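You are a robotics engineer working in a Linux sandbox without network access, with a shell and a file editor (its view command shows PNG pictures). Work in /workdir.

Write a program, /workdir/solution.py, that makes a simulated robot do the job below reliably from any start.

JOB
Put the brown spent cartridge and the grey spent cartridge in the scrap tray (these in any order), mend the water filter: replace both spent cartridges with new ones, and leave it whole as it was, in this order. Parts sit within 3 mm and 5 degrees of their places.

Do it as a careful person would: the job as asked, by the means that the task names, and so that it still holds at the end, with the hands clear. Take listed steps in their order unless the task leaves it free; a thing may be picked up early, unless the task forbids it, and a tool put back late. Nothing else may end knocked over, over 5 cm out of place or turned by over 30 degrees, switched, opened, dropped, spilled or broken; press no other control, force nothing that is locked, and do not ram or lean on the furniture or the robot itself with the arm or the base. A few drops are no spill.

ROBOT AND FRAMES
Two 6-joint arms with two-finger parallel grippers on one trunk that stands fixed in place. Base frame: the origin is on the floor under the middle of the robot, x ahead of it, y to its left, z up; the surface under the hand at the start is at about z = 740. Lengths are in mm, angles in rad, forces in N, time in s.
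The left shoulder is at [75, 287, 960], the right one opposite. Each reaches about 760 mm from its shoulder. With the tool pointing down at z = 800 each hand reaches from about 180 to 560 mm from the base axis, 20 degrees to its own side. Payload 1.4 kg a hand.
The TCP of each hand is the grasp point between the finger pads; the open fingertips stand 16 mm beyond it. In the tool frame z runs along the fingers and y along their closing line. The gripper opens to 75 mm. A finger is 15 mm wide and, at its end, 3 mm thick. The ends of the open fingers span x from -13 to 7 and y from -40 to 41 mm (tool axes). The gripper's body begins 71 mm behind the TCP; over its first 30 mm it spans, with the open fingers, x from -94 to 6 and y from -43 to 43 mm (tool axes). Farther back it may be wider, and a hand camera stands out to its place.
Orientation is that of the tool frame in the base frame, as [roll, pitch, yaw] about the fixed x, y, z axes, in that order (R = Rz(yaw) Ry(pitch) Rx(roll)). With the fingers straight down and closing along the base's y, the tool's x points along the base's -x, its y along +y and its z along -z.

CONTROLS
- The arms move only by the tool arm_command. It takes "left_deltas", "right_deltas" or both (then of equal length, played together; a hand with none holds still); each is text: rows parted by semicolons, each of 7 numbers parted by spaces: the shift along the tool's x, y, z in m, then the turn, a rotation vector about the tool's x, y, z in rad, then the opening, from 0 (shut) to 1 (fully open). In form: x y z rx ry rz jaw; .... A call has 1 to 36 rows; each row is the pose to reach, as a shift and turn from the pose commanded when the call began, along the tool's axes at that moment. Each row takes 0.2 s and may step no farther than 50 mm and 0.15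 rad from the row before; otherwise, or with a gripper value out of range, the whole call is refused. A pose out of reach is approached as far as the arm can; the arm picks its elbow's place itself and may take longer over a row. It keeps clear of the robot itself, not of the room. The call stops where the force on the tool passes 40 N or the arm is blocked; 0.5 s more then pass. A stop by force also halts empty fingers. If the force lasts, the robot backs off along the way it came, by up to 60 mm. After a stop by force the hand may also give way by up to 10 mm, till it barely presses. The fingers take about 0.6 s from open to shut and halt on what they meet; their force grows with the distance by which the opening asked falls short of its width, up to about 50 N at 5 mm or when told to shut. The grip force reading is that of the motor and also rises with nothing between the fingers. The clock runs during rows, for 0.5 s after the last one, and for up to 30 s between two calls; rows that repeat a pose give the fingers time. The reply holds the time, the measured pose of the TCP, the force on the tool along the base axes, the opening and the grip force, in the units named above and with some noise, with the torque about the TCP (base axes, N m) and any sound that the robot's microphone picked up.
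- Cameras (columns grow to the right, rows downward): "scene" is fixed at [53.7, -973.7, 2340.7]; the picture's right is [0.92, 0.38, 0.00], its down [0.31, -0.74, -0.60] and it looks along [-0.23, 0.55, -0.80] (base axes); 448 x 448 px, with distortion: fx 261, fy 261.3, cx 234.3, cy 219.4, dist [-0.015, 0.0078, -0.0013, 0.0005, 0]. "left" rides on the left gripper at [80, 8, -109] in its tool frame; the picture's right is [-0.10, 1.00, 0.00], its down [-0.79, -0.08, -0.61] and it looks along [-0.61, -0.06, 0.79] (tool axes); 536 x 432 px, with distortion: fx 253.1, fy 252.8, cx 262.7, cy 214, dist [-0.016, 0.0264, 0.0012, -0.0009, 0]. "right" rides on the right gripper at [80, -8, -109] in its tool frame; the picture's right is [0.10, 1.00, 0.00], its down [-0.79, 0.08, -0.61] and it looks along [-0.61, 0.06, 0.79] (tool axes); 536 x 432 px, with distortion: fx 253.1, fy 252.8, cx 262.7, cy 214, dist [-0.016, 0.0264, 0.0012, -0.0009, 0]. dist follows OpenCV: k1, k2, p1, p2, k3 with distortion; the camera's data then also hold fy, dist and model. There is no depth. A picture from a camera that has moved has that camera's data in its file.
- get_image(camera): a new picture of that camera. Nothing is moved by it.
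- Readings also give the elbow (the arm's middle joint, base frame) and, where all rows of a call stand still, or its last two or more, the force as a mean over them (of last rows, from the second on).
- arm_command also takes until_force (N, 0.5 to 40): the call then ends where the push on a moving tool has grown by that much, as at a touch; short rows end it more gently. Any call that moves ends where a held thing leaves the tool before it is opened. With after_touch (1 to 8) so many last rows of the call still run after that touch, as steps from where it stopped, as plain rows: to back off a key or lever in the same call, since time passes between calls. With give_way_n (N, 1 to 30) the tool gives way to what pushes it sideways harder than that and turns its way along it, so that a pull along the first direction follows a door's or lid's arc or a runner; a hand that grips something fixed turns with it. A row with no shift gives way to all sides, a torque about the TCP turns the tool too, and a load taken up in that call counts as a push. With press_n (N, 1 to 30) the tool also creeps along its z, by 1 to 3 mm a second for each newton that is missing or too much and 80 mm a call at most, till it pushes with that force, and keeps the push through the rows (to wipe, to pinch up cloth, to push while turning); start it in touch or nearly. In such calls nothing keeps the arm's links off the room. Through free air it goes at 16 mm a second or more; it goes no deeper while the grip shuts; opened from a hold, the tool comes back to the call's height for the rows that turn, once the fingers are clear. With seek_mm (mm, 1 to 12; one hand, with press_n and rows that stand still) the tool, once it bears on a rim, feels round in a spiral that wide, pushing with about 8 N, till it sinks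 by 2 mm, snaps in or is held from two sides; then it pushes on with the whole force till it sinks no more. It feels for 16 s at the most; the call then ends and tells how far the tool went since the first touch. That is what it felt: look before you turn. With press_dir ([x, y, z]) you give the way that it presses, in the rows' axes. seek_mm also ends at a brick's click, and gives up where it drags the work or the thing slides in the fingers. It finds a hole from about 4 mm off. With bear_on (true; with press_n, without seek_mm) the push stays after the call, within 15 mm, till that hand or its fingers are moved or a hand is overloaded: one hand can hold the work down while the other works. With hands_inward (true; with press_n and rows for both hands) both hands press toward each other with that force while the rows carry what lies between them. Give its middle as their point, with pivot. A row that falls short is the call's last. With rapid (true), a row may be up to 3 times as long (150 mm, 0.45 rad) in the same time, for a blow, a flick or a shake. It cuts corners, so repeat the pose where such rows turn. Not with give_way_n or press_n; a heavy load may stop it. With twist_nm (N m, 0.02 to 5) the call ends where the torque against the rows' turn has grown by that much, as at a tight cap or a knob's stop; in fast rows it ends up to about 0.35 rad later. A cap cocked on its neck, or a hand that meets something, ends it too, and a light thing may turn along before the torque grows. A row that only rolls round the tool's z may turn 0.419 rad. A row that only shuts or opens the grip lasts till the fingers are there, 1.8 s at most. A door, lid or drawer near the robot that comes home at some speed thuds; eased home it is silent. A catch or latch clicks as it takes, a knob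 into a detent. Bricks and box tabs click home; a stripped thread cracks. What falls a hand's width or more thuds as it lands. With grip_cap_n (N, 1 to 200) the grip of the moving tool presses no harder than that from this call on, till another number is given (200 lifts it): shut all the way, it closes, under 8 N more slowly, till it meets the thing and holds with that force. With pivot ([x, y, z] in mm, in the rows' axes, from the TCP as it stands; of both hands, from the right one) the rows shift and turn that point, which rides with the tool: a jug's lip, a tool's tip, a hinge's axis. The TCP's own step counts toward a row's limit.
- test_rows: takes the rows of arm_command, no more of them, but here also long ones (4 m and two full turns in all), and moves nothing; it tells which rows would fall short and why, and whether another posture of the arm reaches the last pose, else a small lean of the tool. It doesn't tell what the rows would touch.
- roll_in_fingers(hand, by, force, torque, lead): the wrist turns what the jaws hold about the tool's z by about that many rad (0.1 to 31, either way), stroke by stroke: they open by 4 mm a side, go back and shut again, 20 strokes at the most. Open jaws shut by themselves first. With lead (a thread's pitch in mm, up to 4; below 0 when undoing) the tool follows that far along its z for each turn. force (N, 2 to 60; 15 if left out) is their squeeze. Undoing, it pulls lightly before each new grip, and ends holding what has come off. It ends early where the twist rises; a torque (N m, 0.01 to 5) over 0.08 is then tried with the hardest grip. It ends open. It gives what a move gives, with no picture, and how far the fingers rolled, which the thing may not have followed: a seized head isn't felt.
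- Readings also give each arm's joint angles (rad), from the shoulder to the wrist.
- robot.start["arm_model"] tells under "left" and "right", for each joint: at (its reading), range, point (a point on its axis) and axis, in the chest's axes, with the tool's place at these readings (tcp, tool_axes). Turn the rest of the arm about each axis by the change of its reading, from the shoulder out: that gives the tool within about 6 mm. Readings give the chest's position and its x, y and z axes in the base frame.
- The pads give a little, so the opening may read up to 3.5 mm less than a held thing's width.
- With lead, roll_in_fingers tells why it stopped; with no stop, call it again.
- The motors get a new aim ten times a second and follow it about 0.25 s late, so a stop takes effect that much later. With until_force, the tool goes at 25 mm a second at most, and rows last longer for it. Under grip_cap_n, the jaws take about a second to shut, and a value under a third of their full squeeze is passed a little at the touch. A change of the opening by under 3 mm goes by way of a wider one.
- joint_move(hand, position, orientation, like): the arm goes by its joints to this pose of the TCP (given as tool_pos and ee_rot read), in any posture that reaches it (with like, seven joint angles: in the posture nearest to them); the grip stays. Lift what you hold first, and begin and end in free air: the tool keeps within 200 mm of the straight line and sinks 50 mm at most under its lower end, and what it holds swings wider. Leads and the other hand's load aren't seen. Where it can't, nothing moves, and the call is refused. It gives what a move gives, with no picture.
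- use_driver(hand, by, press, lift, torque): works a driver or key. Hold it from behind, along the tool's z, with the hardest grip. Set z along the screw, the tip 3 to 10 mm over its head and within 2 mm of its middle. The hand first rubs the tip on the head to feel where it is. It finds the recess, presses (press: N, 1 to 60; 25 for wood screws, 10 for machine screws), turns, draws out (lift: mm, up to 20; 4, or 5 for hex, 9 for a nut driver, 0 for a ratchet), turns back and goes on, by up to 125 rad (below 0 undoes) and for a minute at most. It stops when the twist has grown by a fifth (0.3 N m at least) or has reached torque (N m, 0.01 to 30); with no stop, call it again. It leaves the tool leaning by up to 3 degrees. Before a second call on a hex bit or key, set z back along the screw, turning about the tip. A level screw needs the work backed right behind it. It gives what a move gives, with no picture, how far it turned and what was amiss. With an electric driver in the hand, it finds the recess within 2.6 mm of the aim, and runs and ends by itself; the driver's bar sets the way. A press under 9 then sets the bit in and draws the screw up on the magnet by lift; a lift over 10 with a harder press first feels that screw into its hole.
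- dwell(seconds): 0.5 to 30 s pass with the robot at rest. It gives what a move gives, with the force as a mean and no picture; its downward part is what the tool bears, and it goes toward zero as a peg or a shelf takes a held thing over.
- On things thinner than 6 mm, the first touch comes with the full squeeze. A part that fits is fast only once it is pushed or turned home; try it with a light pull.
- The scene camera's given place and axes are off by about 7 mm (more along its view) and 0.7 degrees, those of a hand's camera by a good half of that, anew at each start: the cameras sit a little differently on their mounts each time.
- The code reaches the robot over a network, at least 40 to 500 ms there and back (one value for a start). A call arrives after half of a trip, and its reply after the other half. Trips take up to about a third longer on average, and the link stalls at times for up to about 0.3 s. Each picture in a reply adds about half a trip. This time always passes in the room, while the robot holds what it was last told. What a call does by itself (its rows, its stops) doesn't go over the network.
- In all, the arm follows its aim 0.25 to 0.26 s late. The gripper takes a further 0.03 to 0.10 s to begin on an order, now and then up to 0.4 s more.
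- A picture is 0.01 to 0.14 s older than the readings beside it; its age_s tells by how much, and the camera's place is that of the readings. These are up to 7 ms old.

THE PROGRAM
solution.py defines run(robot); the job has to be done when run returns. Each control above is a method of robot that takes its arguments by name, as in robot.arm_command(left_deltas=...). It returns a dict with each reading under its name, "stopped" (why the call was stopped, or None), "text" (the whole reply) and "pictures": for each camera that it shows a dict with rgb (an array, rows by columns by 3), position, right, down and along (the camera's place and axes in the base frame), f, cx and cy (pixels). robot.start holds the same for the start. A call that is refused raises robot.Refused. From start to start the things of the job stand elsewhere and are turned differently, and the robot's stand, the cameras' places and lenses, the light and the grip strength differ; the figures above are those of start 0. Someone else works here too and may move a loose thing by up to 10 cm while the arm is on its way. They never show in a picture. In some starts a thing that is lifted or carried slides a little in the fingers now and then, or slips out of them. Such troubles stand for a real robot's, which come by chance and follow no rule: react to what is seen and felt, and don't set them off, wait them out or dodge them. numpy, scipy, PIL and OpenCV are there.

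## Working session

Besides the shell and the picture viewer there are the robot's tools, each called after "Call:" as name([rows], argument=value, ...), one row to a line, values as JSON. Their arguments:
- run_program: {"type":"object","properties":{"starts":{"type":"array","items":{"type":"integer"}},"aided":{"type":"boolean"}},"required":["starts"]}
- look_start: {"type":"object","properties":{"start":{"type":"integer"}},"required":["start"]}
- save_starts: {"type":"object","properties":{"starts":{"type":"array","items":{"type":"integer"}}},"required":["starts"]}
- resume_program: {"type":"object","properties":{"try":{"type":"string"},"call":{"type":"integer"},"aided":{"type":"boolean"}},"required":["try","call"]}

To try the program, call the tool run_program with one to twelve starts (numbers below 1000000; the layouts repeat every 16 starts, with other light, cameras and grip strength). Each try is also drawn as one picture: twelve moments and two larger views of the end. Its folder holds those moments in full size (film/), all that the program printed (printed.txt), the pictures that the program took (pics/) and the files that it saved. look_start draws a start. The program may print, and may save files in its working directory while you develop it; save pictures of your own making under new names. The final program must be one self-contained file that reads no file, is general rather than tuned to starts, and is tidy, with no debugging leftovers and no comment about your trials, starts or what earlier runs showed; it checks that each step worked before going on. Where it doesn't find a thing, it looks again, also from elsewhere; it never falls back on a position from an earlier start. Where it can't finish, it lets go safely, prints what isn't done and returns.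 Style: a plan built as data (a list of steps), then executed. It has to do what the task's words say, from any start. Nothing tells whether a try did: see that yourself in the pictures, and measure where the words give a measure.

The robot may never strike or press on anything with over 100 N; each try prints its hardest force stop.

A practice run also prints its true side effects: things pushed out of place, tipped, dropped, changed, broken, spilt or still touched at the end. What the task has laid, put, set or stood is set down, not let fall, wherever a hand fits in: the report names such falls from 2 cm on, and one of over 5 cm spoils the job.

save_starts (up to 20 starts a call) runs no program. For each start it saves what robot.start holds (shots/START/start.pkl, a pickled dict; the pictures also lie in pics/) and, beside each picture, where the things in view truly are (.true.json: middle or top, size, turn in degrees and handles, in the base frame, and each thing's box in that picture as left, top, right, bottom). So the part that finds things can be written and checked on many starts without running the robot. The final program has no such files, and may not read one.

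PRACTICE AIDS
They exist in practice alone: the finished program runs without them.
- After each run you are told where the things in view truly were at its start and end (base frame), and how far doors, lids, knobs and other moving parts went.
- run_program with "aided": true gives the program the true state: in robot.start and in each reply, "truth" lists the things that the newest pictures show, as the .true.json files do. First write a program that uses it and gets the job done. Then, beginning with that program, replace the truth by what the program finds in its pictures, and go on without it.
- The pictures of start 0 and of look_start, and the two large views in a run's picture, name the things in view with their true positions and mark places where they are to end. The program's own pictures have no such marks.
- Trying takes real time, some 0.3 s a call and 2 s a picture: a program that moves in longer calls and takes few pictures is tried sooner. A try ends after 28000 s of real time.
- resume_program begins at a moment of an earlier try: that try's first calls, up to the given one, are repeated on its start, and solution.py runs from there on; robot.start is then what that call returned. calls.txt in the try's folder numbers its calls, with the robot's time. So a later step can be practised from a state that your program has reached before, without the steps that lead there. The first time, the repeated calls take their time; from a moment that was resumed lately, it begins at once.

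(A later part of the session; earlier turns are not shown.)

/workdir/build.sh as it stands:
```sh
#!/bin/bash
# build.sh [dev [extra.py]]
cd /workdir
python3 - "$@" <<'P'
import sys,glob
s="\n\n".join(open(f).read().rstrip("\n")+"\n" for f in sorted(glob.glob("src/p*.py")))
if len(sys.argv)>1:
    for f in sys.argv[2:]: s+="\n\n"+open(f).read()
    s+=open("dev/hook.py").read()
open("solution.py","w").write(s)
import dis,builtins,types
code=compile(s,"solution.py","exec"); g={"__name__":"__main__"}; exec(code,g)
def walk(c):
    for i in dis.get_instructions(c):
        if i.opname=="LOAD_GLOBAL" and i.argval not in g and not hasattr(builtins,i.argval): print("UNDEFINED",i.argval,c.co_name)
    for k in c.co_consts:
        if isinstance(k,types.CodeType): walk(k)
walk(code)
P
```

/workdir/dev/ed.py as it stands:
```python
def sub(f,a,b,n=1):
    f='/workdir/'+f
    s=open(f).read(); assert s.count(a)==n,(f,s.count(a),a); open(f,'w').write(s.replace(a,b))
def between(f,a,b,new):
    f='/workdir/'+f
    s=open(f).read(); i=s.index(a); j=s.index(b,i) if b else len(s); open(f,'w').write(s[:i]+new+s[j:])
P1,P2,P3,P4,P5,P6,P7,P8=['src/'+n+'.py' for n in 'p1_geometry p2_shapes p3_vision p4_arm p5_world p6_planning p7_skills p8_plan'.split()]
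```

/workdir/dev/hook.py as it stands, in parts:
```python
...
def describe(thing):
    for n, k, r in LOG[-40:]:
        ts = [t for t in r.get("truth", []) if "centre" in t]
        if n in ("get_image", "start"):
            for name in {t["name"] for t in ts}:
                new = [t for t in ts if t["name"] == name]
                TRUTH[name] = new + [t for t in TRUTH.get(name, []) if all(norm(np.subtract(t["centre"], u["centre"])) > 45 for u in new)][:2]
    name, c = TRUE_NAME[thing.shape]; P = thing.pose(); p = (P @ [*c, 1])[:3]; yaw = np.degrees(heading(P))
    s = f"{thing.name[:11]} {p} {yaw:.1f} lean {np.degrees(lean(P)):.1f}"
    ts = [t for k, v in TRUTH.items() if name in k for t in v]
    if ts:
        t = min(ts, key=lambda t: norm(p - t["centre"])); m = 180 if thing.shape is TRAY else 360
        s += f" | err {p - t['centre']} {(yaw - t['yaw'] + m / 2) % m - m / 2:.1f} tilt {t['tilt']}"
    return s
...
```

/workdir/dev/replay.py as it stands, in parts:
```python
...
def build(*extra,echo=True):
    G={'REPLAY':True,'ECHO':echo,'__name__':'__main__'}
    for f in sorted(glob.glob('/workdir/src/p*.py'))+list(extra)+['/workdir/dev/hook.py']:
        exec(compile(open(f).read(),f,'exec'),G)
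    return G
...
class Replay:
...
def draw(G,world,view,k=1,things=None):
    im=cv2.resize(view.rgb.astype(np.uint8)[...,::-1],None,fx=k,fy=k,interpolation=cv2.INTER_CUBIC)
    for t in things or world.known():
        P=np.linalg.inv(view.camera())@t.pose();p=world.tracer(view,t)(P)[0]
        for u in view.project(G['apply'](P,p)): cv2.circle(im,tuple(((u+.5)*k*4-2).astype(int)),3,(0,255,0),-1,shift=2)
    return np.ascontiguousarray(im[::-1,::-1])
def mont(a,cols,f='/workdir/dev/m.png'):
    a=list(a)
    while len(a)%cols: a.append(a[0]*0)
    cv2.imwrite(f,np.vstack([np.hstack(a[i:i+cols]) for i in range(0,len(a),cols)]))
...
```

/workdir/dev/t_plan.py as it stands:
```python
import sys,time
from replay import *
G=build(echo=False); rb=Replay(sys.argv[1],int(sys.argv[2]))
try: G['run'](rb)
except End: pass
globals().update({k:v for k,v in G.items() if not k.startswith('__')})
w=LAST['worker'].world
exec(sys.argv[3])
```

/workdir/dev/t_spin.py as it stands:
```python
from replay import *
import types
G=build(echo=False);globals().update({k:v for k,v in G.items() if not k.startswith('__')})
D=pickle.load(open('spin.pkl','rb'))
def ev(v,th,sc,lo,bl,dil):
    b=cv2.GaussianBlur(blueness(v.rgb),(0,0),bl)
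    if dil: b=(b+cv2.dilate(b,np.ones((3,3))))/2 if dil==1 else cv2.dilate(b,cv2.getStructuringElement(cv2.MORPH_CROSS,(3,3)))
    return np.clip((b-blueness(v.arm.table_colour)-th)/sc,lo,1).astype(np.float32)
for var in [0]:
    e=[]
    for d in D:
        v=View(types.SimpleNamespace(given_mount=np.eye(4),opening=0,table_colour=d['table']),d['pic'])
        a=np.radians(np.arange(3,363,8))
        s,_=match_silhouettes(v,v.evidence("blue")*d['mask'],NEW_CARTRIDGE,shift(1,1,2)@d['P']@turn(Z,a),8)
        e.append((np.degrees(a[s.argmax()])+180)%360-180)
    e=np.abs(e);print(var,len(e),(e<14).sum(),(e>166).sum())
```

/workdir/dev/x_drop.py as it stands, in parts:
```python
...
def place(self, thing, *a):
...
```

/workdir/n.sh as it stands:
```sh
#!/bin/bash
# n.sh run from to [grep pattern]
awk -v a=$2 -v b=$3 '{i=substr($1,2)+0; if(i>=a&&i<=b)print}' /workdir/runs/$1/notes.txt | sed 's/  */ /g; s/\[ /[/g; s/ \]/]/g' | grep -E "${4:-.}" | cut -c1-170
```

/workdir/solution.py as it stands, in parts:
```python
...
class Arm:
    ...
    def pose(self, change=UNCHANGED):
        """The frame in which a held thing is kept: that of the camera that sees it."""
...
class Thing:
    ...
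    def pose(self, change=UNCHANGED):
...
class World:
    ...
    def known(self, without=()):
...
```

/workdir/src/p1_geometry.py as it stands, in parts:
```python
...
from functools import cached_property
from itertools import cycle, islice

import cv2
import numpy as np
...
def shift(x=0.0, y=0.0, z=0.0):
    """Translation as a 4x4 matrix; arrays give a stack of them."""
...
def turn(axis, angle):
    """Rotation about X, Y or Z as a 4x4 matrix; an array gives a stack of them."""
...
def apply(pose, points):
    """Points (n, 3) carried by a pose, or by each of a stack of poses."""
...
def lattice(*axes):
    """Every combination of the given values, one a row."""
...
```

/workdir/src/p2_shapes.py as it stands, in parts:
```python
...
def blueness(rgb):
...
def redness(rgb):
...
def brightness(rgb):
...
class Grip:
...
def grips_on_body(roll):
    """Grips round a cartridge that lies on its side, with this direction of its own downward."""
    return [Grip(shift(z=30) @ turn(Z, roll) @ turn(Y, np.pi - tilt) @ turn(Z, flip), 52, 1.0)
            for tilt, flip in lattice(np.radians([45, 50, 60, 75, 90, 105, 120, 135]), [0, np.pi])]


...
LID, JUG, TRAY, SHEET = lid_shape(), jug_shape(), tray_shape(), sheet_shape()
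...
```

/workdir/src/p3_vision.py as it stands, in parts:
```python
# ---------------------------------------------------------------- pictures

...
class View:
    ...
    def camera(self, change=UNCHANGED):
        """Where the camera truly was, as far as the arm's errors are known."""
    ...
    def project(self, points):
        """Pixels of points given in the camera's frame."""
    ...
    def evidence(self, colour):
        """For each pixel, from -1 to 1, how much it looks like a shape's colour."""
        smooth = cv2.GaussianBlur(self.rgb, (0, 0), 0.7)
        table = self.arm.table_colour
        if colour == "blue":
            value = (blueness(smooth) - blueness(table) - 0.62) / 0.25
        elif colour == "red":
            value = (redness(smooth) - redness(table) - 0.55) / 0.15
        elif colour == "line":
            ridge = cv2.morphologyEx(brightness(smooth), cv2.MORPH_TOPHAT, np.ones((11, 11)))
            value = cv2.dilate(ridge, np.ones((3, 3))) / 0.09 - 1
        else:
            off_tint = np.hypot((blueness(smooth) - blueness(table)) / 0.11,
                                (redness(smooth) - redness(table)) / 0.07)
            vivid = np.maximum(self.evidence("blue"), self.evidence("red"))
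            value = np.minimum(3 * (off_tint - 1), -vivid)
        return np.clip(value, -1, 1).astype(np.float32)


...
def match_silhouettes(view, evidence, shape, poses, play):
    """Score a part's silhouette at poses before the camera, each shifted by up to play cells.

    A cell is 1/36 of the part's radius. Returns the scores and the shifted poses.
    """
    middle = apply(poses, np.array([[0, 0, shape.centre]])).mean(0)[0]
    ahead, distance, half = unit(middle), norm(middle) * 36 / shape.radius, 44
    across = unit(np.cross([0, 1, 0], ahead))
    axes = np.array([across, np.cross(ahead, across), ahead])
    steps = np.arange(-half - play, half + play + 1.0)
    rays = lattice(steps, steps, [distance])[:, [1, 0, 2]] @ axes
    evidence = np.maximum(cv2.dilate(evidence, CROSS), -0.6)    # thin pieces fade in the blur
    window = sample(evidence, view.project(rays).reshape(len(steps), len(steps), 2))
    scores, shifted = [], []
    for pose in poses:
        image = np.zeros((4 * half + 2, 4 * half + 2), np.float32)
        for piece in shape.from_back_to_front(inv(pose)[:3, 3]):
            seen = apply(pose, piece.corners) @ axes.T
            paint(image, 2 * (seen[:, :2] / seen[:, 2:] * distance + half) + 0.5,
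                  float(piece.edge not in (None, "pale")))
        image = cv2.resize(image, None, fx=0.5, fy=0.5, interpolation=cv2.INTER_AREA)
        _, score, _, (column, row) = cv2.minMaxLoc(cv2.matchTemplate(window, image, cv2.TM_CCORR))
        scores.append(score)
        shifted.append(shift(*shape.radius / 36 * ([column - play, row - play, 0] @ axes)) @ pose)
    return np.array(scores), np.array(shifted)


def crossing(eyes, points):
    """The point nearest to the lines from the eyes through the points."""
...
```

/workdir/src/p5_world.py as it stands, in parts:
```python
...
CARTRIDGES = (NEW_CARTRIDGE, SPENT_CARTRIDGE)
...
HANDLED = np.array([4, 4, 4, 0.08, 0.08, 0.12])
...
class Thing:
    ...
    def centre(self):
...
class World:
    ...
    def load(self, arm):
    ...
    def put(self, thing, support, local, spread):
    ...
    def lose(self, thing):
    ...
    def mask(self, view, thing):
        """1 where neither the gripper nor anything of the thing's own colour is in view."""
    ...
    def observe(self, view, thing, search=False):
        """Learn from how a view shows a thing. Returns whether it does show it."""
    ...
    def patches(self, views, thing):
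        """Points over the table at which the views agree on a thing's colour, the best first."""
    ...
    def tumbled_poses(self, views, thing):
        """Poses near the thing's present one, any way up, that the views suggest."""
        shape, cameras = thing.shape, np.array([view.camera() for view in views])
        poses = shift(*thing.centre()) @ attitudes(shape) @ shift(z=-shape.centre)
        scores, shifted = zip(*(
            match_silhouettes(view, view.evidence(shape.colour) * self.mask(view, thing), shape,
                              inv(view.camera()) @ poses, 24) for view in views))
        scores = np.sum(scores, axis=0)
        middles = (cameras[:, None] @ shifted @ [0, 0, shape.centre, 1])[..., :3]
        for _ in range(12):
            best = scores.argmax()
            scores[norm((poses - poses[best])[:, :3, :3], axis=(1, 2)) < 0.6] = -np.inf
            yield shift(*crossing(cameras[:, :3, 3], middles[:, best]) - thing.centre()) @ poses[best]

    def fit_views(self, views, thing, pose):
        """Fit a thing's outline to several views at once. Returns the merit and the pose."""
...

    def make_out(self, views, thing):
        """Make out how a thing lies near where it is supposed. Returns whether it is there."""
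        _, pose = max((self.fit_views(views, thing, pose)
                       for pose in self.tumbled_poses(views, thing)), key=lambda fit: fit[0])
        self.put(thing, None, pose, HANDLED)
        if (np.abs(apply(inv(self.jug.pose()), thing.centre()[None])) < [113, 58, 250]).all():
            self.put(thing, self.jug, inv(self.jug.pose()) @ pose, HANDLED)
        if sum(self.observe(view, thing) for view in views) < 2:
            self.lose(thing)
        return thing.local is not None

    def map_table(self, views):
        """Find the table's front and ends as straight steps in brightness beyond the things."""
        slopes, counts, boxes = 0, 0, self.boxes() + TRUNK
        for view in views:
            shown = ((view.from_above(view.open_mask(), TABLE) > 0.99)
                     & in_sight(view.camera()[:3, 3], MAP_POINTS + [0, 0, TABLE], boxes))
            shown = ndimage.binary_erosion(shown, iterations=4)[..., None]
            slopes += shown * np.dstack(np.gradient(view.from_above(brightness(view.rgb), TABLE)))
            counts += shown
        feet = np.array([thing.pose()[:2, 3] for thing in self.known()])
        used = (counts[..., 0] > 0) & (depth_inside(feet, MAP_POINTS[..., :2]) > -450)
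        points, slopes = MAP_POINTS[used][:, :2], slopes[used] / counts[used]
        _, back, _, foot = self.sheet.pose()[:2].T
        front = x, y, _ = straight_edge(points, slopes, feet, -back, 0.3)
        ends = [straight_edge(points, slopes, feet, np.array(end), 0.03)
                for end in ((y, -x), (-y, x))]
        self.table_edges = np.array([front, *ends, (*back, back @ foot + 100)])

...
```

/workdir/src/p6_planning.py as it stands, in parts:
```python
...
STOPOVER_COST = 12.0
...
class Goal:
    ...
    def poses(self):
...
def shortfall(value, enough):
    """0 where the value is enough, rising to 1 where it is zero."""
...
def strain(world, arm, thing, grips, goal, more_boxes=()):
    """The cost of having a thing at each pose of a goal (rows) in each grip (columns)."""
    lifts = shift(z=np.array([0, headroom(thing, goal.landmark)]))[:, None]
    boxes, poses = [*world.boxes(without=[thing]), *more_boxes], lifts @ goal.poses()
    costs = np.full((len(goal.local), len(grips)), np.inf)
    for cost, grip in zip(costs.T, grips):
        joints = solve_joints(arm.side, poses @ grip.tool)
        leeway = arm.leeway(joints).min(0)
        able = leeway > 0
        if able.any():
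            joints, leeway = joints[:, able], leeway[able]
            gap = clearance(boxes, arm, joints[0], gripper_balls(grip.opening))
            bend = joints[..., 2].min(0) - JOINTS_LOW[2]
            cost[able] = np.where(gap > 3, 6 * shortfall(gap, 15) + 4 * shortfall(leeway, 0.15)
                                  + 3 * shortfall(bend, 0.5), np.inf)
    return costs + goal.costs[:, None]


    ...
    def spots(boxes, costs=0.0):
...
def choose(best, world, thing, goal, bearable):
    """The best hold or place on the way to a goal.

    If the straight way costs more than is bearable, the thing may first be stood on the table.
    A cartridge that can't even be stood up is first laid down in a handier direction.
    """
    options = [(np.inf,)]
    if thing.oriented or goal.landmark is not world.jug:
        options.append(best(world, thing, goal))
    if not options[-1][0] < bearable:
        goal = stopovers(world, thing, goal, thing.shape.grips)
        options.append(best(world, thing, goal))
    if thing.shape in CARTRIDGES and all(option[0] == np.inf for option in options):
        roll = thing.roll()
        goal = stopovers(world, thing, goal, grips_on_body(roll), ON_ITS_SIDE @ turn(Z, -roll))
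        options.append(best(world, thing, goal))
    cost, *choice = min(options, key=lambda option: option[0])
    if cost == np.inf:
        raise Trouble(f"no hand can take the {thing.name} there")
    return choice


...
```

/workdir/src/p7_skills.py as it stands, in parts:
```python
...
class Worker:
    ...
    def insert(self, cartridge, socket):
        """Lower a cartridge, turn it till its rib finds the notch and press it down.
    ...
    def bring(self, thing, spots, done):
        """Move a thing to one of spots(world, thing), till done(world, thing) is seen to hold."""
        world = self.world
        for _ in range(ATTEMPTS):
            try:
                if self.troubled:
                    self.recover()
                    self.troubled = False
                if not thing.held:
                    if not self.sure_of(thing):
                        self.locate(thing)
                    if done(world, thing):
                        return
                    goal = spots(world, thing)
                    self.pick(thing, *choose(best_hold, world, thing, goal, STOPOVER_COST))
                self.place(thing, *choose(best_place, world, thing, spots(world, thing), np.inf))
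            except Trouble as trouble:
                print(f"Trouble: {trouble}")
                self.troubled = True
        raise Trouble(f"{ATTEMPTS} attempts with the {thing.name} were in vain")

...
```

Call:
run_program(starts=[17,18,21], aided=true)

```text
start 17: the program ran to its end; ended at 2158 s after 931 calls; force stops 0; side effects: none; picture: runs/033_start17/film.png
truly, at the start (base frame, mm): spent cartridge middle [451.0, 85.0, 828.0], turned -131.0 degrees; scrap tray top [718.0, 46.0, 744.0], turned -135.0 degrees; spent cartridge middle [393.0, 17.0, 828.0], turned -131.0 degrees; filter jug middle [416.0, 40.0, 811.0], turned -131.0 degrees; new cartridge middle [482.0, -89.0, 783.0], turned -77.0 degrees; new cartridge middle [446.0, -238.0, 783.0], turned 112.0 degrees; jug lid middle [432.0, 59.0, 894.0], turned -131.0 degrees
truly, at the end (base frame, mm): spent cartridge middle [471.0, 99.0, 884.0], turned -136.0 degrees; scrap tray top [718.0, 46.0, 744.0], turned -135.0 degrees; spent cartridge middle [393.0, 17.0, 828.0], turned -131.0 degrees; filter jug middle [416.0, 40.0, 811.0], turned -131.0 degrees; new cartridge middle [482.0, -89.0, 783.0], turned -77.0 degrees; new cartridge middle [446.0, -238.0, 783.0], turned 112.0 degrees; jug lid middle [271.0, -325.0, 758.0], turned 91.0 degrees
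Done: take the lid off
Trouble: practice drop
Trouble: the front spent cartridge is nowhere to be seen
Trouble: the front spent cartridge is nowhere to be seen
Trouble: the front spent cartridge is nowhere to be seen
Trouble: the front spent cartridge is nowhere to be seen
Trouble: the front spent cartridge is nowhere to be seen
Trouble: the front spent cartridge is nowhere to be seen
Trouble: the front spent cartridge is nowhere to be seen
Trouble: the front spent cartridge is nowhere to be seen
Trouble: the front spent cartridge is nowhere to be seen
Trouble: the front spent cartridge is nowhere to be seen
Trouble: the front spent cartridge is nowhere to be seen
Trouble: the front spent cartridge is nowhere to be seen
Trouble: the front spent cartridge is nowhere to be seen
Trouble: the front spent cartridge is nowhere to be seen
Trouble: the front spent cartridge is nowhere to be seen
Giving up: 16 attempts with the front spent cartridge were in vain
Not done: scrap the front spent cartridge
Not done: scrap the rear spent cartridge
Not done: seat a new cartridge in the front socket
Not done: seat a new cartridge in the rear socket
Not done: click the lid on

start 18: the program ran to its end; ended at 1867 s after 882 calls; force stops 0; side effects: none; picture: runs/033_start18/film.png
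truly, at the start (base frame, mm): scrap tray top [308.0, 293.0, 744.0], turned -45.0 degrees; spent cartridge middle [454.0, 0.0, 828.0], turned -37.0 degrees; filter jug middle [429.0, 22.0, 811.0], turned -37.0 degrees; new cartridge middle [476.0, 187.0, 783.0], turned 168.0 degrees; new cartridge middle [633.0, -109.0, 783.0], turned 23.0 degrees; jug lid middle [409.0, 37.0, 894.0], turned -37.0 degrees; scrap tray middle [308.0, 293.0, 755.0], turned -45.0 degrees
truly, at the end (base frame, mm): spent cartridge middle [397.0, 47.0, 869.0], turned -163.0 degrees; scrap tray top [308.0, 293.0, 744.0], turned -45.0 degrees; spent cartridge middle [454.0, 0.0, 828.0], turned -37.0 degrees; filter jug middle [429.0, 22.0, 811.0], turned -37.0 degrees; new cartridge middle [476.0, 187.0, 783.0], turned 168.0 degrees; new cartridge middle [633.0, -109.0, 783.0], turned 23.0 degrees; jug lid middle [577.0, -279.0, 758.0], turned -45.0 degrees; scrap tray middle [308.0, 293.0, 755.0], turned -45.0 degrees
Done: take the lid off
Trouble: practice drop
Trouble: the front spent cartridge is nowhere to be seen
Trouble: the front spent cartridge is nowhere to be seen
Trouble: the front spent cartridge is nowhere to be seen
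Trouble: the front spent cartridge is nowhere to be seen
Trouble: the front spent cartridge is nowhere to be seen
Trouble: the front spent cartridge is nowhere to be seen
Trouble: the front spent cartridge is nowhere to be seen
Trouble: the front spent cartridge is nowhere to be seen
Trouble: the front spent cartridge is nowhere to be seen
Trouble: the front spent cartridge is nowhere to be seen
Trouble: the front spent cartridge is nowhere to be seen
Trouble: the front spent cartridge is nowhere to be seen
Trouble: the front spent cartridge is nowhere to be seen
Trouble: the front spent cartridge is nowhere to be seen
Trouble: the front spent cartridge is nowhere to be seen
Giving up: 16 attempts with the front spent cartridge were in vain
Not done: scrap the front spent cartridge
Not done: scrap the rear spent cartridge
Not done: seat a new cartridge in the front socket
Not done: seat a new cartridge in the rear socket
Not done: click the lid on

start 21: the program ran to its end; ended at 254 s after 126 calls; force stops 0; side effects: none; picture: runs/033_start21/film.png
truly, at the start (base frame, mm): spent cartridge middle [414.0, -17.0, 828.0], turned -49.0 degrees; scrap tray top [378.0, 223.0, 744.0], turned -45.0 degrees; spent cartridge middle [473.0, -84.0, 828.0], turned -49.0 degrees; filter jug middle [453.0, -57.0, 811.0], turned -49.0 degrees; new cartridge middle [512.0, 116.0, 783.0], turned 103.0 degrees; new cartridge middle [673.0, -160.0, 783.0], turned -29.0 degrees; jug lid middle [437.0, -39.0, 894.0], turned -49.0 degrees; scrap tray middle [378.0, 223.0, 755.0], turned -45.0 degrees; leaflet middle [657.0, 284.0, 873.0], turned -52.0 degrees
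truly, at the end (base frame, mm): spent cartridge middle [517.0, 227.0, 766.0], turned 143.0 degrees; scrap tray top [375.0, 225.0, 744.0], turned -45.0 degrees; spent cartridge middle [473.0, -84.0, 828.0], turned -49.0 degrees; filter jug middle [453.0, -57.0, 811.0], turned -49.0 degrees; new cartridge middle [530.0, 95.0, 783.0], turned -173.0 degrees; new cartridge middle [673.0, -160.0, 783.0], turned -29.0 degrees; jug lid middle [313.0, 455.0, 758.0], turned 46.0 degrees; scrap tray middle [375.0, 225.0, 755.0], turned -45.0 degrees
Done: take the lid off
Trouble: practice drop
Trouble: the front spent cartridge had to be searched for
Trouble: no hand can take the front spent cartridge there
Trouble: no hand can take the front spent cartridge there
Trouble: no hand can take the front spent cartridge there
Trouble: no hand can take the front spent cartridge there
Trouble: no hand can take the front spent cartridge there
Trouble: no hand can take the front spent cartridge there
Trouble: no hand can take the front spent cartridge there
Trouble: no hand can take the front spent cartridge there
Trouble: no hand can take the front spent cartridge there
Trouble: no hand can take the front spent cartridge there
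Trouble: no hand can take the front spent cartridge there
Trouble: no hand can take the front spent cartridge there
Trouble: no hand can take the front spent cartridge there
Trouble: no hand can take the front spent cartridge there
Giving up: 16 attempts with the front spent cartridge were in vain
Not done: scrap the front spent cartridge
Not done: scrap the rear spent cartridge
Not done: seat a new cartridge in the front socket
Not done: seat a new cartridge in the rear socket
Not done: click the lid on
```

```bash
cd /workdir && for s in 17 18 21; do echo == $s; ./n.sh 033_start$s 0 125 "DROP|MAKEOUT|SEARCH|HEARD"; done; ./n.sh 033_start21 90 100 "fitv|spent|best" | head -24
```

```text
== 17
[36] HEARD pop STOPPED None
[63] DROP [473.6 85.3 1023.3]
[67] SEARCH front spent cartridge
[98] MAKEOUT at [450. 20. 855.] 4
[98] MAKEOUT False
[107] MAKEOUT at [480. 95. 895.] 4
[107] MAKEOUT False
[116] MAKEOUT at [405. 70. 915.] 4
[116] MAKEOUT False
[125] MAKEOUT at [360. 15. 915.] 4
[125] MAKEOUT False
[125] SEARCH front spent cartridge
== 18
[37] HEARD pop STOPPED None
[59] DROP [384.4 93.5 998.6]
[63] SEARCH front spent cartridge
[94] MAKEOUT at [385. 25. 875.] 4
[94] MAKEOUT False
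[103] MAKEOUT at [830. -340. 815.] 4
[103] MAKEOUT False
[111] MAKEOUT at [915. -260. 815.] 4
[111] MAKEOUT False
[111] SEARCH front spent cartridge
== 21
[38] HEARD pop STOPPED None
[63] DROP [450.1 151. 937.5]
[67] SEARCH front spent cartridge
[97] MAKEOUT at [510. 210. 775.] 4
[97] MAKEOUT True
[97] fitv 0 [526.5 221.2 761.6] [6.6 6.6 -3.4] [4.9 -7.3 -4.7]
[97] fitv 253 [522.3 215.6 765.7] [6.9 7.2 0.8] [4.9 -5.4 6.8]
[97] fitv 0 [527.6 221.6 761.2] [6.6 6.6 -3.4] [7.1 -7.1 0.]
[97] fitv 0 [528.3 221.7 760.] [6.6 6.6 -3.4] [1.4 -5.6 -8.1]
[97] fitv 0 [524.6 219.8 763.2] [6.2 7.3 -2.8] [-1.7 4.7 8.6]
[97] fitv 253 [522.3 215.5 765.7] [6.9 7.2 0.8] [4.8 -5.3 7.]
[97] fitv 0 [527.4 222. 759.8] [6.6 6.6 -3.4] [-2.4 -2.4 -9.4]
[97] fitv 58 [522.1 216. 766.8] [6.9 7.2 0.8] [7.2 -6.9 0.3]
[97] fitv 20 [523.8 218.5 766.3] [6.4 7.4 -1.9] [-5.2 2.3 -8.2]
[97] fitv 0 [523.4 218.7 766.] [6.2 7.2 -3.] [-3.9 6.2 6.8]
[97] fitv 0 [528.5 222.4 759.4] [6.6 6.6 -3.4] [2.4 2.4 9.4]
[97] fitv 96 [523. 216.1 766.2] [7. 7.1 0.8] [-3.9 4.7 -7.9]
[97] see l 77/96 d263 x0 o0 front spent [520.4 216.6 764.6] 141.3 lean 85.3 | err [3.4 -10.4 -1.4] -1.7 tilt 85
[97] see l 84/90 d254 x1 o0 front spent [520.7 217. 764.7] 141.7 lean 85.0 | err [3.7 -10. -1.3] -1.3 tilt 85
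[97] see l 60/63 d296 x0 o0 front spent [520.7 217. 764.3] 141.6 lean 85.1 | err [3.7 -10. -1.7] -1.4 tilt 85
[97] see l 69/77 d362 x0 o0 front spent [520.8 216.8 764.1] 141.6 lean 85.1 | err [3.8 -10.2 -1.9] -1.4 tilt 85
[97] TROUBLE the front spent cartridge had to be searched for
[97] LOCATE front spent cartridge
[99] see l 90/113 d231 x1 o0 front spent [520.8 216.4 764.] 141.6 lean 85.1 | err [3.8 -10.6 -2.] -1.4 tilt 85
[99] best_hold inf None 192
[99] best_hold inf None 1230
[99] best_hold inf None 329
[99] TROUBLE no hand can take the front spent cartridge there
[99] LOCATE front spent cartridge
```

```bash
cd /workdir/dev && cat > pics.py <<'E'
# pics.py cols scale run:from-to ... : all logged pictures in the ranges (upright)
from replay import *
a=[];k=float(sys.argv[2])
for spec in sys.argv[3:]:
    run,r=spec.split(':');lo,hi=map(int,r.split('-'));L=Replay(run).log
    for i in range(lo,hi+1):
        if L[i][0]=='get_image':
            im=list(L[i][2]['pictures'].values())[0]['rgb'][:300,:,::-1][::-1,::-1]
            im=cv2.resize(im,None,fx=k,fy=k,interpolation=cv2.INTER_CUBIC if k>1 else cv2.INTER_AREA);cv2.putText(im,run[-2:]+':'+str(i),(3,14),0,.5,(0,255,255));a.append(im)
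mont(a,int(sys.argv[1]))
E
python3 pics.py 4 0.7 033_start17:99-107 033_start18:87-94 033_start21:89-97
```

```text
(no output)
```

View /workdir/dev/m.png

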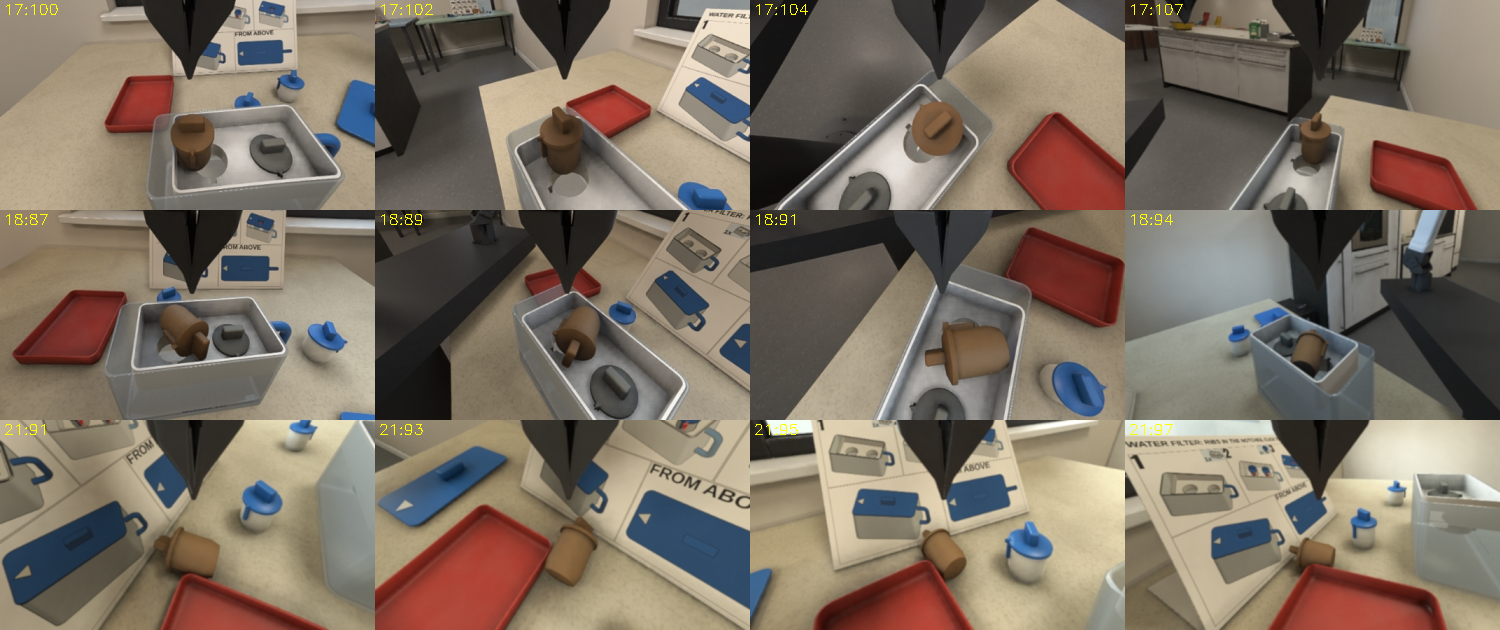

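```bash
cd /workdir/dev && cat > snap.py <<'E'
"""snap.py RUN[:stop]... : keep world state + views of each patches / make_out call in cases/"""
from replay import *
import io,contextlib,os,types
def state(w,views,thing,log):
    nm=lambda s: None if s is None else s.name
    tr={}
    for n,k,r in log[-40:]:
        for t in r.get('truth',[]):
            if 'centre' in t and n=='get_image': tr[(t['name'],tuple(np.round(np.array(t['centre'])/20)))]=t
    return dict(start=log[0][2],cov=w.covariance.copy(),err=[a.errors.copy() for a in w.arms],tc=[a.table_colour for a in w.arms],rt=[a.read_tool for a in w.arms],
      things={n:(nm(t.support),None if t.local is None else t.local.copy(),t.oriented) for n,t in w.things.items()},edges=w.table_edges,
      views=[(v.arm.name,v.lens,v.opening) for v in views],thing=thing.name,truth=list(tr.values()))
def restore(G,s):
    w=G['World'](types.SimpleNamespace(start=s['start']));w.covariance=s['cov'].copy();w.table_edges=s['edges']
    by={a.name:a for a in w.arms};by.update(w.things);by[None]=None
    for a,e,c,r in zip(w.arms,s['err'],s['tc'],s['rt']): a.errors,a.table_colour,a.read_tool=e.copy(),c,r
    for n,(sp,l,o) in s['things'].items(): t=w.things[n];t.support,t.local,t.oriented=by[sp],l,o
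    vs=[]
    for a,p,o in s['views']: v=G['View'](by[a],p);v.opening=o;vs.append(v)
    th=w.things[s['thing']];name=G['TRUE_NAME'][th.shape][0]
    oth=[(t.pose()@[0,0,43,1])[:3] for t in w.known([th]) if t.shape is th.shape]
    ts=[t for t in s['truth'] if name in t['name'] and all(np.linalg.norm(o-t['centre'])>35 for o in oth)]
    return w,vs,th,(ts[-1] if ts else None)
if __name__=='__main__':
  os.makedirs('cases',exist_ok=True)
  for spec in sys.argv[1:]:
    run,_,stop=spec.partition(':')
    G={'REPLAY':True,'ECHO':False,'__name__':'__main__'};exec(compile(open(f'/workdir/runs/{run}/solution.py').read(),'s','exec'),G)
    for kind in ('patches','make_out'):
        G['wrap'](G['World'],kind,before=lambda w,v,t,*a,kind=kind: pickle.dump(state(w,v,t,G['LOG']),open(f"cases/{kind}_{run}_{len(G['LOG'])-1}.pkl",'wb')))
    with contextlib.redirect_stdout(io.StringIO()):
        try: G['run'](Replay(run,int(stop) if stop else None))
        except End: pass
E
(python3 snap.py 033_start17:170 &  python3 snap.py 033_start18:150 033_start21:98; wait); ls cases
```

```text
make_out_033_start17_107.pkl
make_out_033_start17_116.pkl
make_out_033_start17_125.pkl
make_out_033_start17_156.pkl
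make_out_033_start17_164.pkl
make_out_033_start17_98.pkl
make_out_033_start18_103.pkl
make_out_033_start18_111.pkl
make_out_033_start18_141.pkl
make_out_033_start18_150.pkl
make_out_033_start18_94.pkl
make_out_033_start21_97.pkl
patches_033_start17_147.pkl
patches_033_start17_89.pkl
patches_033_start18_133.pkl
patches_033_start18_85.pkl
patches_033_start21_88.pkl
```

```bash
cd /workdir/dev && python3 - <<'E'
from ed import *
sub(P3,'''            off_tint = np.hypot((blueness(smooth) - blueness(table)) / 0.11,
                                (redness(smooth) - redness(table)) / 0.07)
            vivid = np.maximum(self.evidence("blue"), self.evidence("red"))
            value = np.minimum(3 * (off_tint - 1), -vivid)
''','''            round_about = cv2.medianBlur(np.minimum(smooth, 255).astype(np.uint8), 151)
            dark = (brightness(round_about) - brightness(smooth) - 0.3) / 0.3
            brown = (redness(smooth) - redness(table) - 0.1) / 0.07
            vivid = np.maximum(self.evidence("blue"), self.evidence("red"))
            value = np.minimum(np.maximum(dark, brown), -cv2.dilate(vivid, np.ones((5, 5))))
''')
sub(P3,'''    scores, shifted = [], []
    for pose in poses:''','''    window -= 0.7 * cv2.GaussianBlur(window, (0, 0), 4)
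    scores, shifted = [], []
    for pose in poses:''')
E
python3 t_spin.py
cat > t_case.py <<'E'
from snap import *
import time
G=build(echo=False);out=[]
for f in sum((sorted(glob.glob('cases/'+a)) for a in sys.argv[1:]),[]):
    w,vs,th,tr=restore(G,pickle.load(open(f,'rb')));t0=time.time();c=np.array(tr['centre']) if tr else np.zeros(3)
    if 'patches' in f:
        print(f[6:-4],th.name[:11],c,[int(np.linalg.norm(p-c)) for p in G['islice'](w.patches(vs,th),5)],'%.0fs'%(time.time()-t0))
    else:
        d=np.linalg.norm(th.centre()-c)
        if d>80 and not os.environ.get('ALL'): continue
        p=th.centre();del G['NOTES'][:];ok=w.make_out(vs,th)
        print(f[6:-4],th.name[:11],'off %.0f'%d,ok,sorted([int(n.split()[2]) for n in G['NOTES'] if 'fitv' in n])[::-1][:5],tr and (tr['tilt'],tr['yaw']),ok and ((th.pose()@[*G['TRUE_NAME'][th.shape][1],1])[:3]-c,round(np.degrees(G['lean'](th.pose()))),round(np.degrees(G['heading'](th.pose()))),th.oriented),'%.0fs'%(time.time()-t0))
        if os.environ.get('SHOW') or not ok:
          for ev in (0,1):
            for v in (vs*2)[:4]:
                im=draw(G,w,v,things=[th])[::-1,::-1] if ok else v.rgb.clip(0,255).astype(np.uint8)[...,::-1]
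                if ev: im=np.dstack([127+127*v.evidence(th.shape.colour)*w.mask(v,th)]*3).astype(np.uint8)
                u=v.project((np.linalg.inv(v.camera())@[*p,1])[:3]);k=2 if th is w.lid else 1
                out.append(cv2.resize(cv2.getRectSubPix(np.ascontiguousarray(im),(170*k,170*k),tuple(u.astype(float))),(170,170))[::-1,::-1])
if out: mont(out,8)
E
SHOW=1 python3 t_case.py '*'
```

```text
0 114 100 6
make_out_033_start17_107 front spent off 15 True [258, 171, 166, 141, 126] (0, -136.0) (array([2.4, 0.1, 1.2]), 0, -136, np.True_) 5s
make_out_033_start17_116 front spent off 78 False [0, 0, 0, 0, 0] (0, -136.0) False 5s
make_out_033_start17_156 front spent off 12 True [259, 172, 138, 128, 105] (0, -136.0) (array([ 3. , -1.5,  1.4]), 1, -136, np.True_) 5s
make_out_033_start17_164 front spent off 78 False [0, 0, 0, 0, 0] (0, -136.0) False 5s
make_out_033_start18_141 front spent off 21 True [32, 27, 19, 18, 17] (85, -163.0) (array([ 6.1, 17.8, -6. ]), 106, -22, False) 5s
make_out_033_start18_94 front spent off 26 True [297, 296, 116, 106, 104] (85, -163.0) (array([-2.4,  0.2,  2.9]), 85, -164, True) 5s
make_out_033_start21_97 front spent off 20 True [254, 246, 133, 127, 107] (85, 143.0) (array([  3.8, -10.2,  -2. ]), 85, 142, np.False_) 5s
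patches_033_start17_147 front spent [471.  99. 884.] [14, 254, 74] 2s
patches_033_start17_89 front spent [471.  99. 884.] [14, 67, 391, 71, 254] 2s
patches_033_start18_133 front spent [397.  47. 869.] [23, 56, 123, 283, 52] 3s
patches_033_start18_85 front spent [397.  47. 869.] [15, 120, 283, 69, 116] 2s
patches_033_start21_88 front spent [517. 227. 766.] [19, 428, 334, 52, 72] 2s
```

View /workdir/dev/m.png

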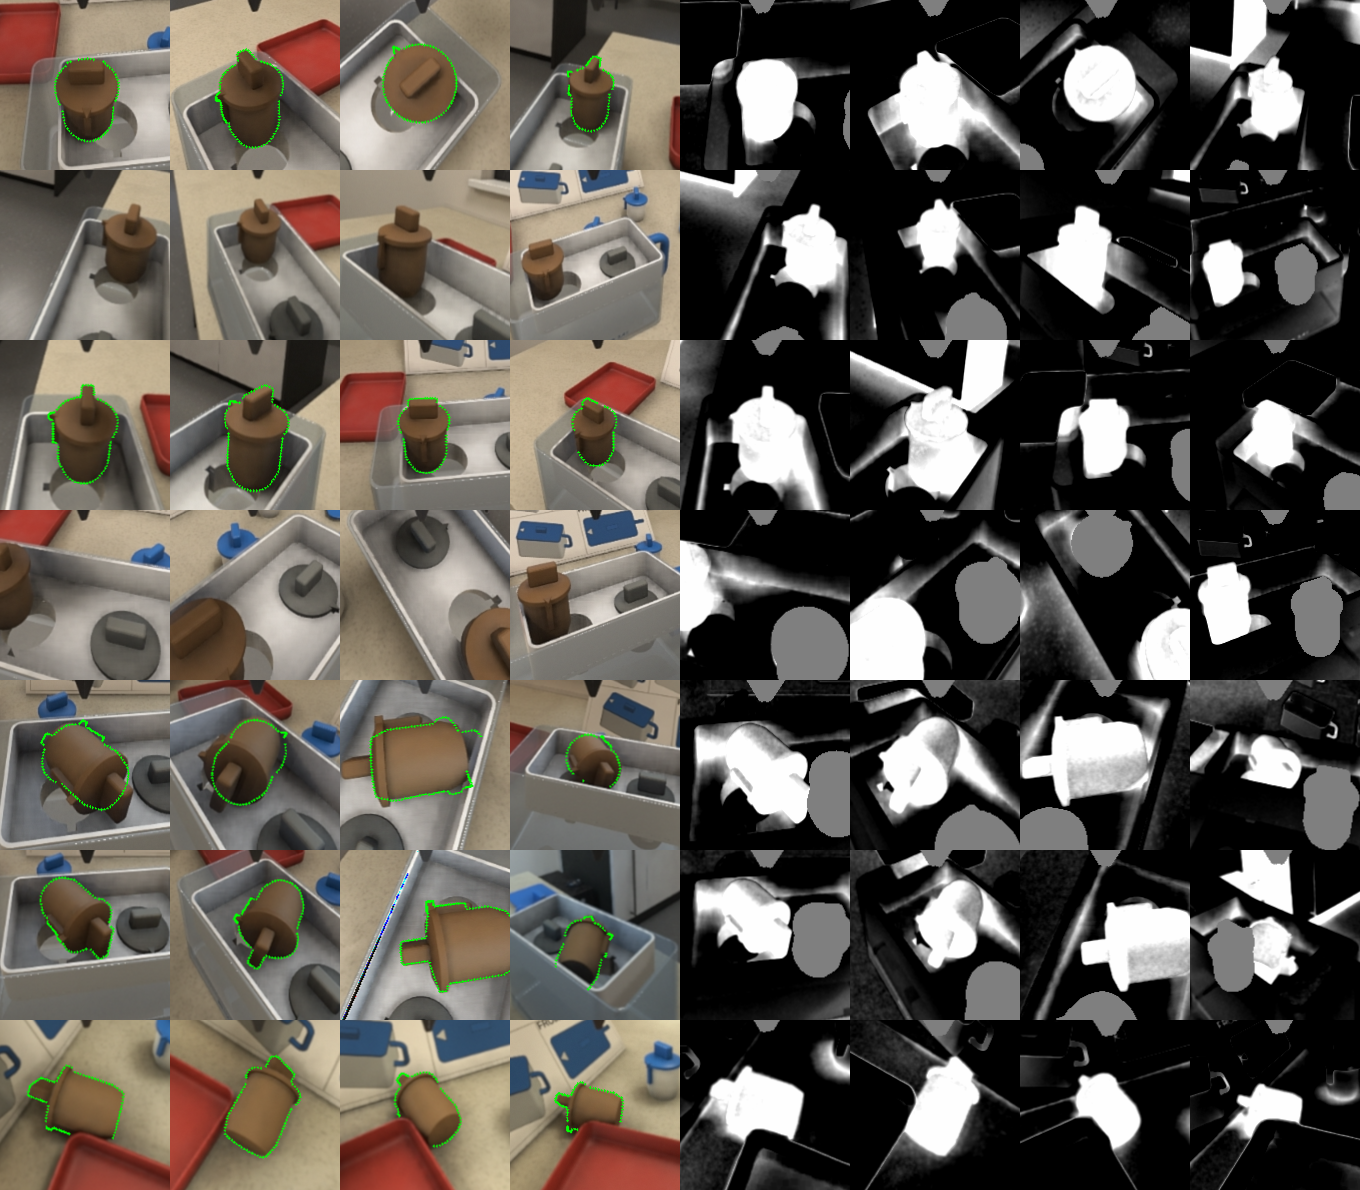

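```bash
cd /workdir/dev && python3 - <<'E'
from ed import *
sub(P3,"dark = (brightness(round_about) - brightness(smooth) - 0.3) / 0.3","dark = np.minimum((brightness(round_about) - brightness(smooth) - 0.3) / 0.6, 0.7)")
sub(P5,'''        for _ in range(12):
            best = scores.argmax()
            scores[norm((poses - poses[best])[:, :3, :3], axis=(1, 2)) < 0.6] = -np.inf
            yield shift(*crossing(cameras[:, :3, 3], middles[:, best]) - thing.centre()) @ poses[best]
''','''        lengthwise = poses[:, :3, X if shape is LID else Z]
        for _ in range(14):
            best = scores.argmax()
            scores[norm(lengthwise - lengthwise[best], axis=1) < 0.35] = -np.inf
            middle = crossing(cameras[:, :3, 3], middles[:, best])
            yield shift(*middle - thing.centre()) @ poses[best]
''')
between(P5,'    def make_out(','    def map_table(','''    def make_out(self, views, thing):
        """Make out how a thing lies near where it is supposed. Returns whether it is there."""
        def best_of(poses):
            return max((self.fit_views(views, thing, pose) for pose in poses), key=itemgetter(0))

        _, pose = best_of(self.tumbled_poses(views, thing))
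        merit, pose = best_of(pose @ turn(Z, np.arange(12) * np.pi / 6))
        self.put(thing, None, pose, HANDLED)
        if (np.abs(apply(inv(self.jug.pose()), thing.centre()[None])) < [113, 58, 250]).all():
            self.put(thing, self.jug, inv(self.jug.pose()) @ pose, HANDLED)
        if merit < 70 or sum(self.observe(view, thing) for view in views) < 2:
            self.lose(thing)
        return thing.local is not None

''')
sub(P1,'from itertools import cycle, islice\n','from itertools import cycle, islice\nfrom operator import itemgetter\n')
sub(P6,'key=lambda option: option[0])','key=itemgetter(0))',2)
sub(P6,'''            cost[able] = np.where(gap > 3, 6 * shortfall(gap, 15) + 4 * shortfall(leeway, 0.15)
                                  + 3 * shortfall(bend, 0.5), np.inf)
''','''            cost[able] = (np.interp(gap, [-7, 2, 3, 15], [60, 25, 4.8, 0], left=np.inf)
                          + 4 * shortfall(leeway, 0.15) + 3 * shortfall(bend, 0.5))
''')
sub(P6,'''    if thing.shape in CARTRIDGES and all(option[0] == np.inf for option in options):''','''    if thing.shape in CARTRIDGES and all(option[0] > 3 * STOPOVER_COST for option in options):''')
sub(P7,'''                self.place(thing, *choose(best_place, world, thing, spots(world, thing), np.inf))
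''','''                goal = spots(world, thing)
                self.place(thing, *choose(best_place, world, thing, goal, 2 * STOPOVER_COST))
''')
sub(P2,'''    return [Grip(shift(z=30) @ turn(Z, roll) @ turn(Y, np.pi - tilt) @ turn(Z, flip), 52, 1.0)
            for tilt, flip in lattice(np.radians([45, 50, 60, 75, 90, 105, 120, 135]), [0, np.pi])]
''','''    tilts = np.radians([45, 50, 60, 75, 90, 105, 120, 135])
    return [Grip(shift(z=30) @ turn(Z, roll + aside) @ turn(Y, np.pi - tilt) @ turn(Z, flip)
                 @ shift(z=-3), 52, 1 + 5 * abs(aside))
            for tilt, flip, aside in lattice(tilts, [0, np.pi], [0, -0.35, 0.35])]
''')
E
python3 t_case.py '*'; python3 t_plan.py 033_start21 20 "" >/dev/null; python3 - <<'E'
import sys,time; sys.path.insert(0,'/workdir/dev')
from snap import *
G=build(echo=True);w,vs,th,tr=restore(G,pickle.load(open('/workdir/dev/cases/make_out_033_start21_97.pkl','rb')))
G['ECHO']=False;w.make_out(vs,th);G['ECHO']=True;t=time.time()
print(G['choose'](G['best_hold'],w,th,G['tray_spots'](w,th),12),time.time()-t)
E
```

```text
make_out_033_start17_107 front spent off 15 True [256, 252, 172, 170, 141] (0, -136.0) (array([2.5, 0.1, 1.2]), 0, -136, np.True_) 7s
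make_out_033_start17_116 front spent off 78 False [0, 0, 0, 0, 0] (0, -136.0) False 6s
make_out_033_start17_156 front spent off 12 True [265, 262, 157, 139, 128] (0, -136.0) (array([ 3. , -1.5,  1.4]), 1, -136, np.True_) 6s
make_out_033_start17_164 front spent off 78 False [0, 0, 0, 0, 0] (0, -136.0) False 7s
make_out_033_start18_141 front spent off 21 True [294, 291, 172, 150, 133] (85, -163.0) (array([-1.4,  1.3,  2.5]), 85, -166, np.True_) 6s
make_out_033_start18_94 front spent off 26 True [293, 291, 141, 119, 118] (85, -163.0) (array([-2.4,  0.2,  2.8]), 85, -164, True) 6s
make_out_033_start21_97 front spent off 20 True [250, 249, 143, 118, 118] (85, 143.0) (array([  3.8, -10.2,  -2.1]), 85, 142, np.False_) 6s
patches_033_start17_147 front spent [471.  99. 884.] [14, 74, 254] 2s
patches_033_start17_89 front spent [471.  99. 884.] [14, 74, 66, 254, 391] 2s
patches_033_start18_133 front spent [397.  47. 869.] [19, 56, 123, 59, 283] 2s
patches_033_start18_85 front spent [397.  47. 869.] [15, 69, 61, 120, 283] 2s
patches_033_start21_88 front spent [517. 227. 766.] [19, 56, 72, 423, 334] 2s
[-1]   best_hold inf None 192
[-1]   best_hold inf None 1300
[-1]   best_hold 92.5 left 451
[<__main__.Arm object at 0x7faee18efb60>, Grip(tool=array([[ 0. , -0.7, -0.7,  2.2],
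       [-0. ,  0.7, -0.7,  2.1],
       [ 1. ,  0. ,  0. , 30. ],
       [ 0. ,  0. ,  0. ,  1. ]]), width=52, cost=np.float64(1.0))] 3.7439217567443848
```

```bash
cd /workdir && sed -i 's/^DROPS = .*/DROPS = ["rear spent cartridge", "first new cartridge", "second new cartridge", "lid"]/' dev/x_drop.py && cat >> dev/x_drop.py <<'E'
_print, SAID = print, []
def print(text):
    SAID.append(text)
    if len(set(SAID[-3:])) == 1 and len(SAID) > 2 and "home" not in text: raise RuntimeError("repeats")
    if not text.startswith(("Not done", "Done")) and "searched" not in text: _print(text.replace("Trouble: ", "").replace(" cartridge", ""))
E
./build.sh dev dev/x_drop.py
```

```text
(no output)
```

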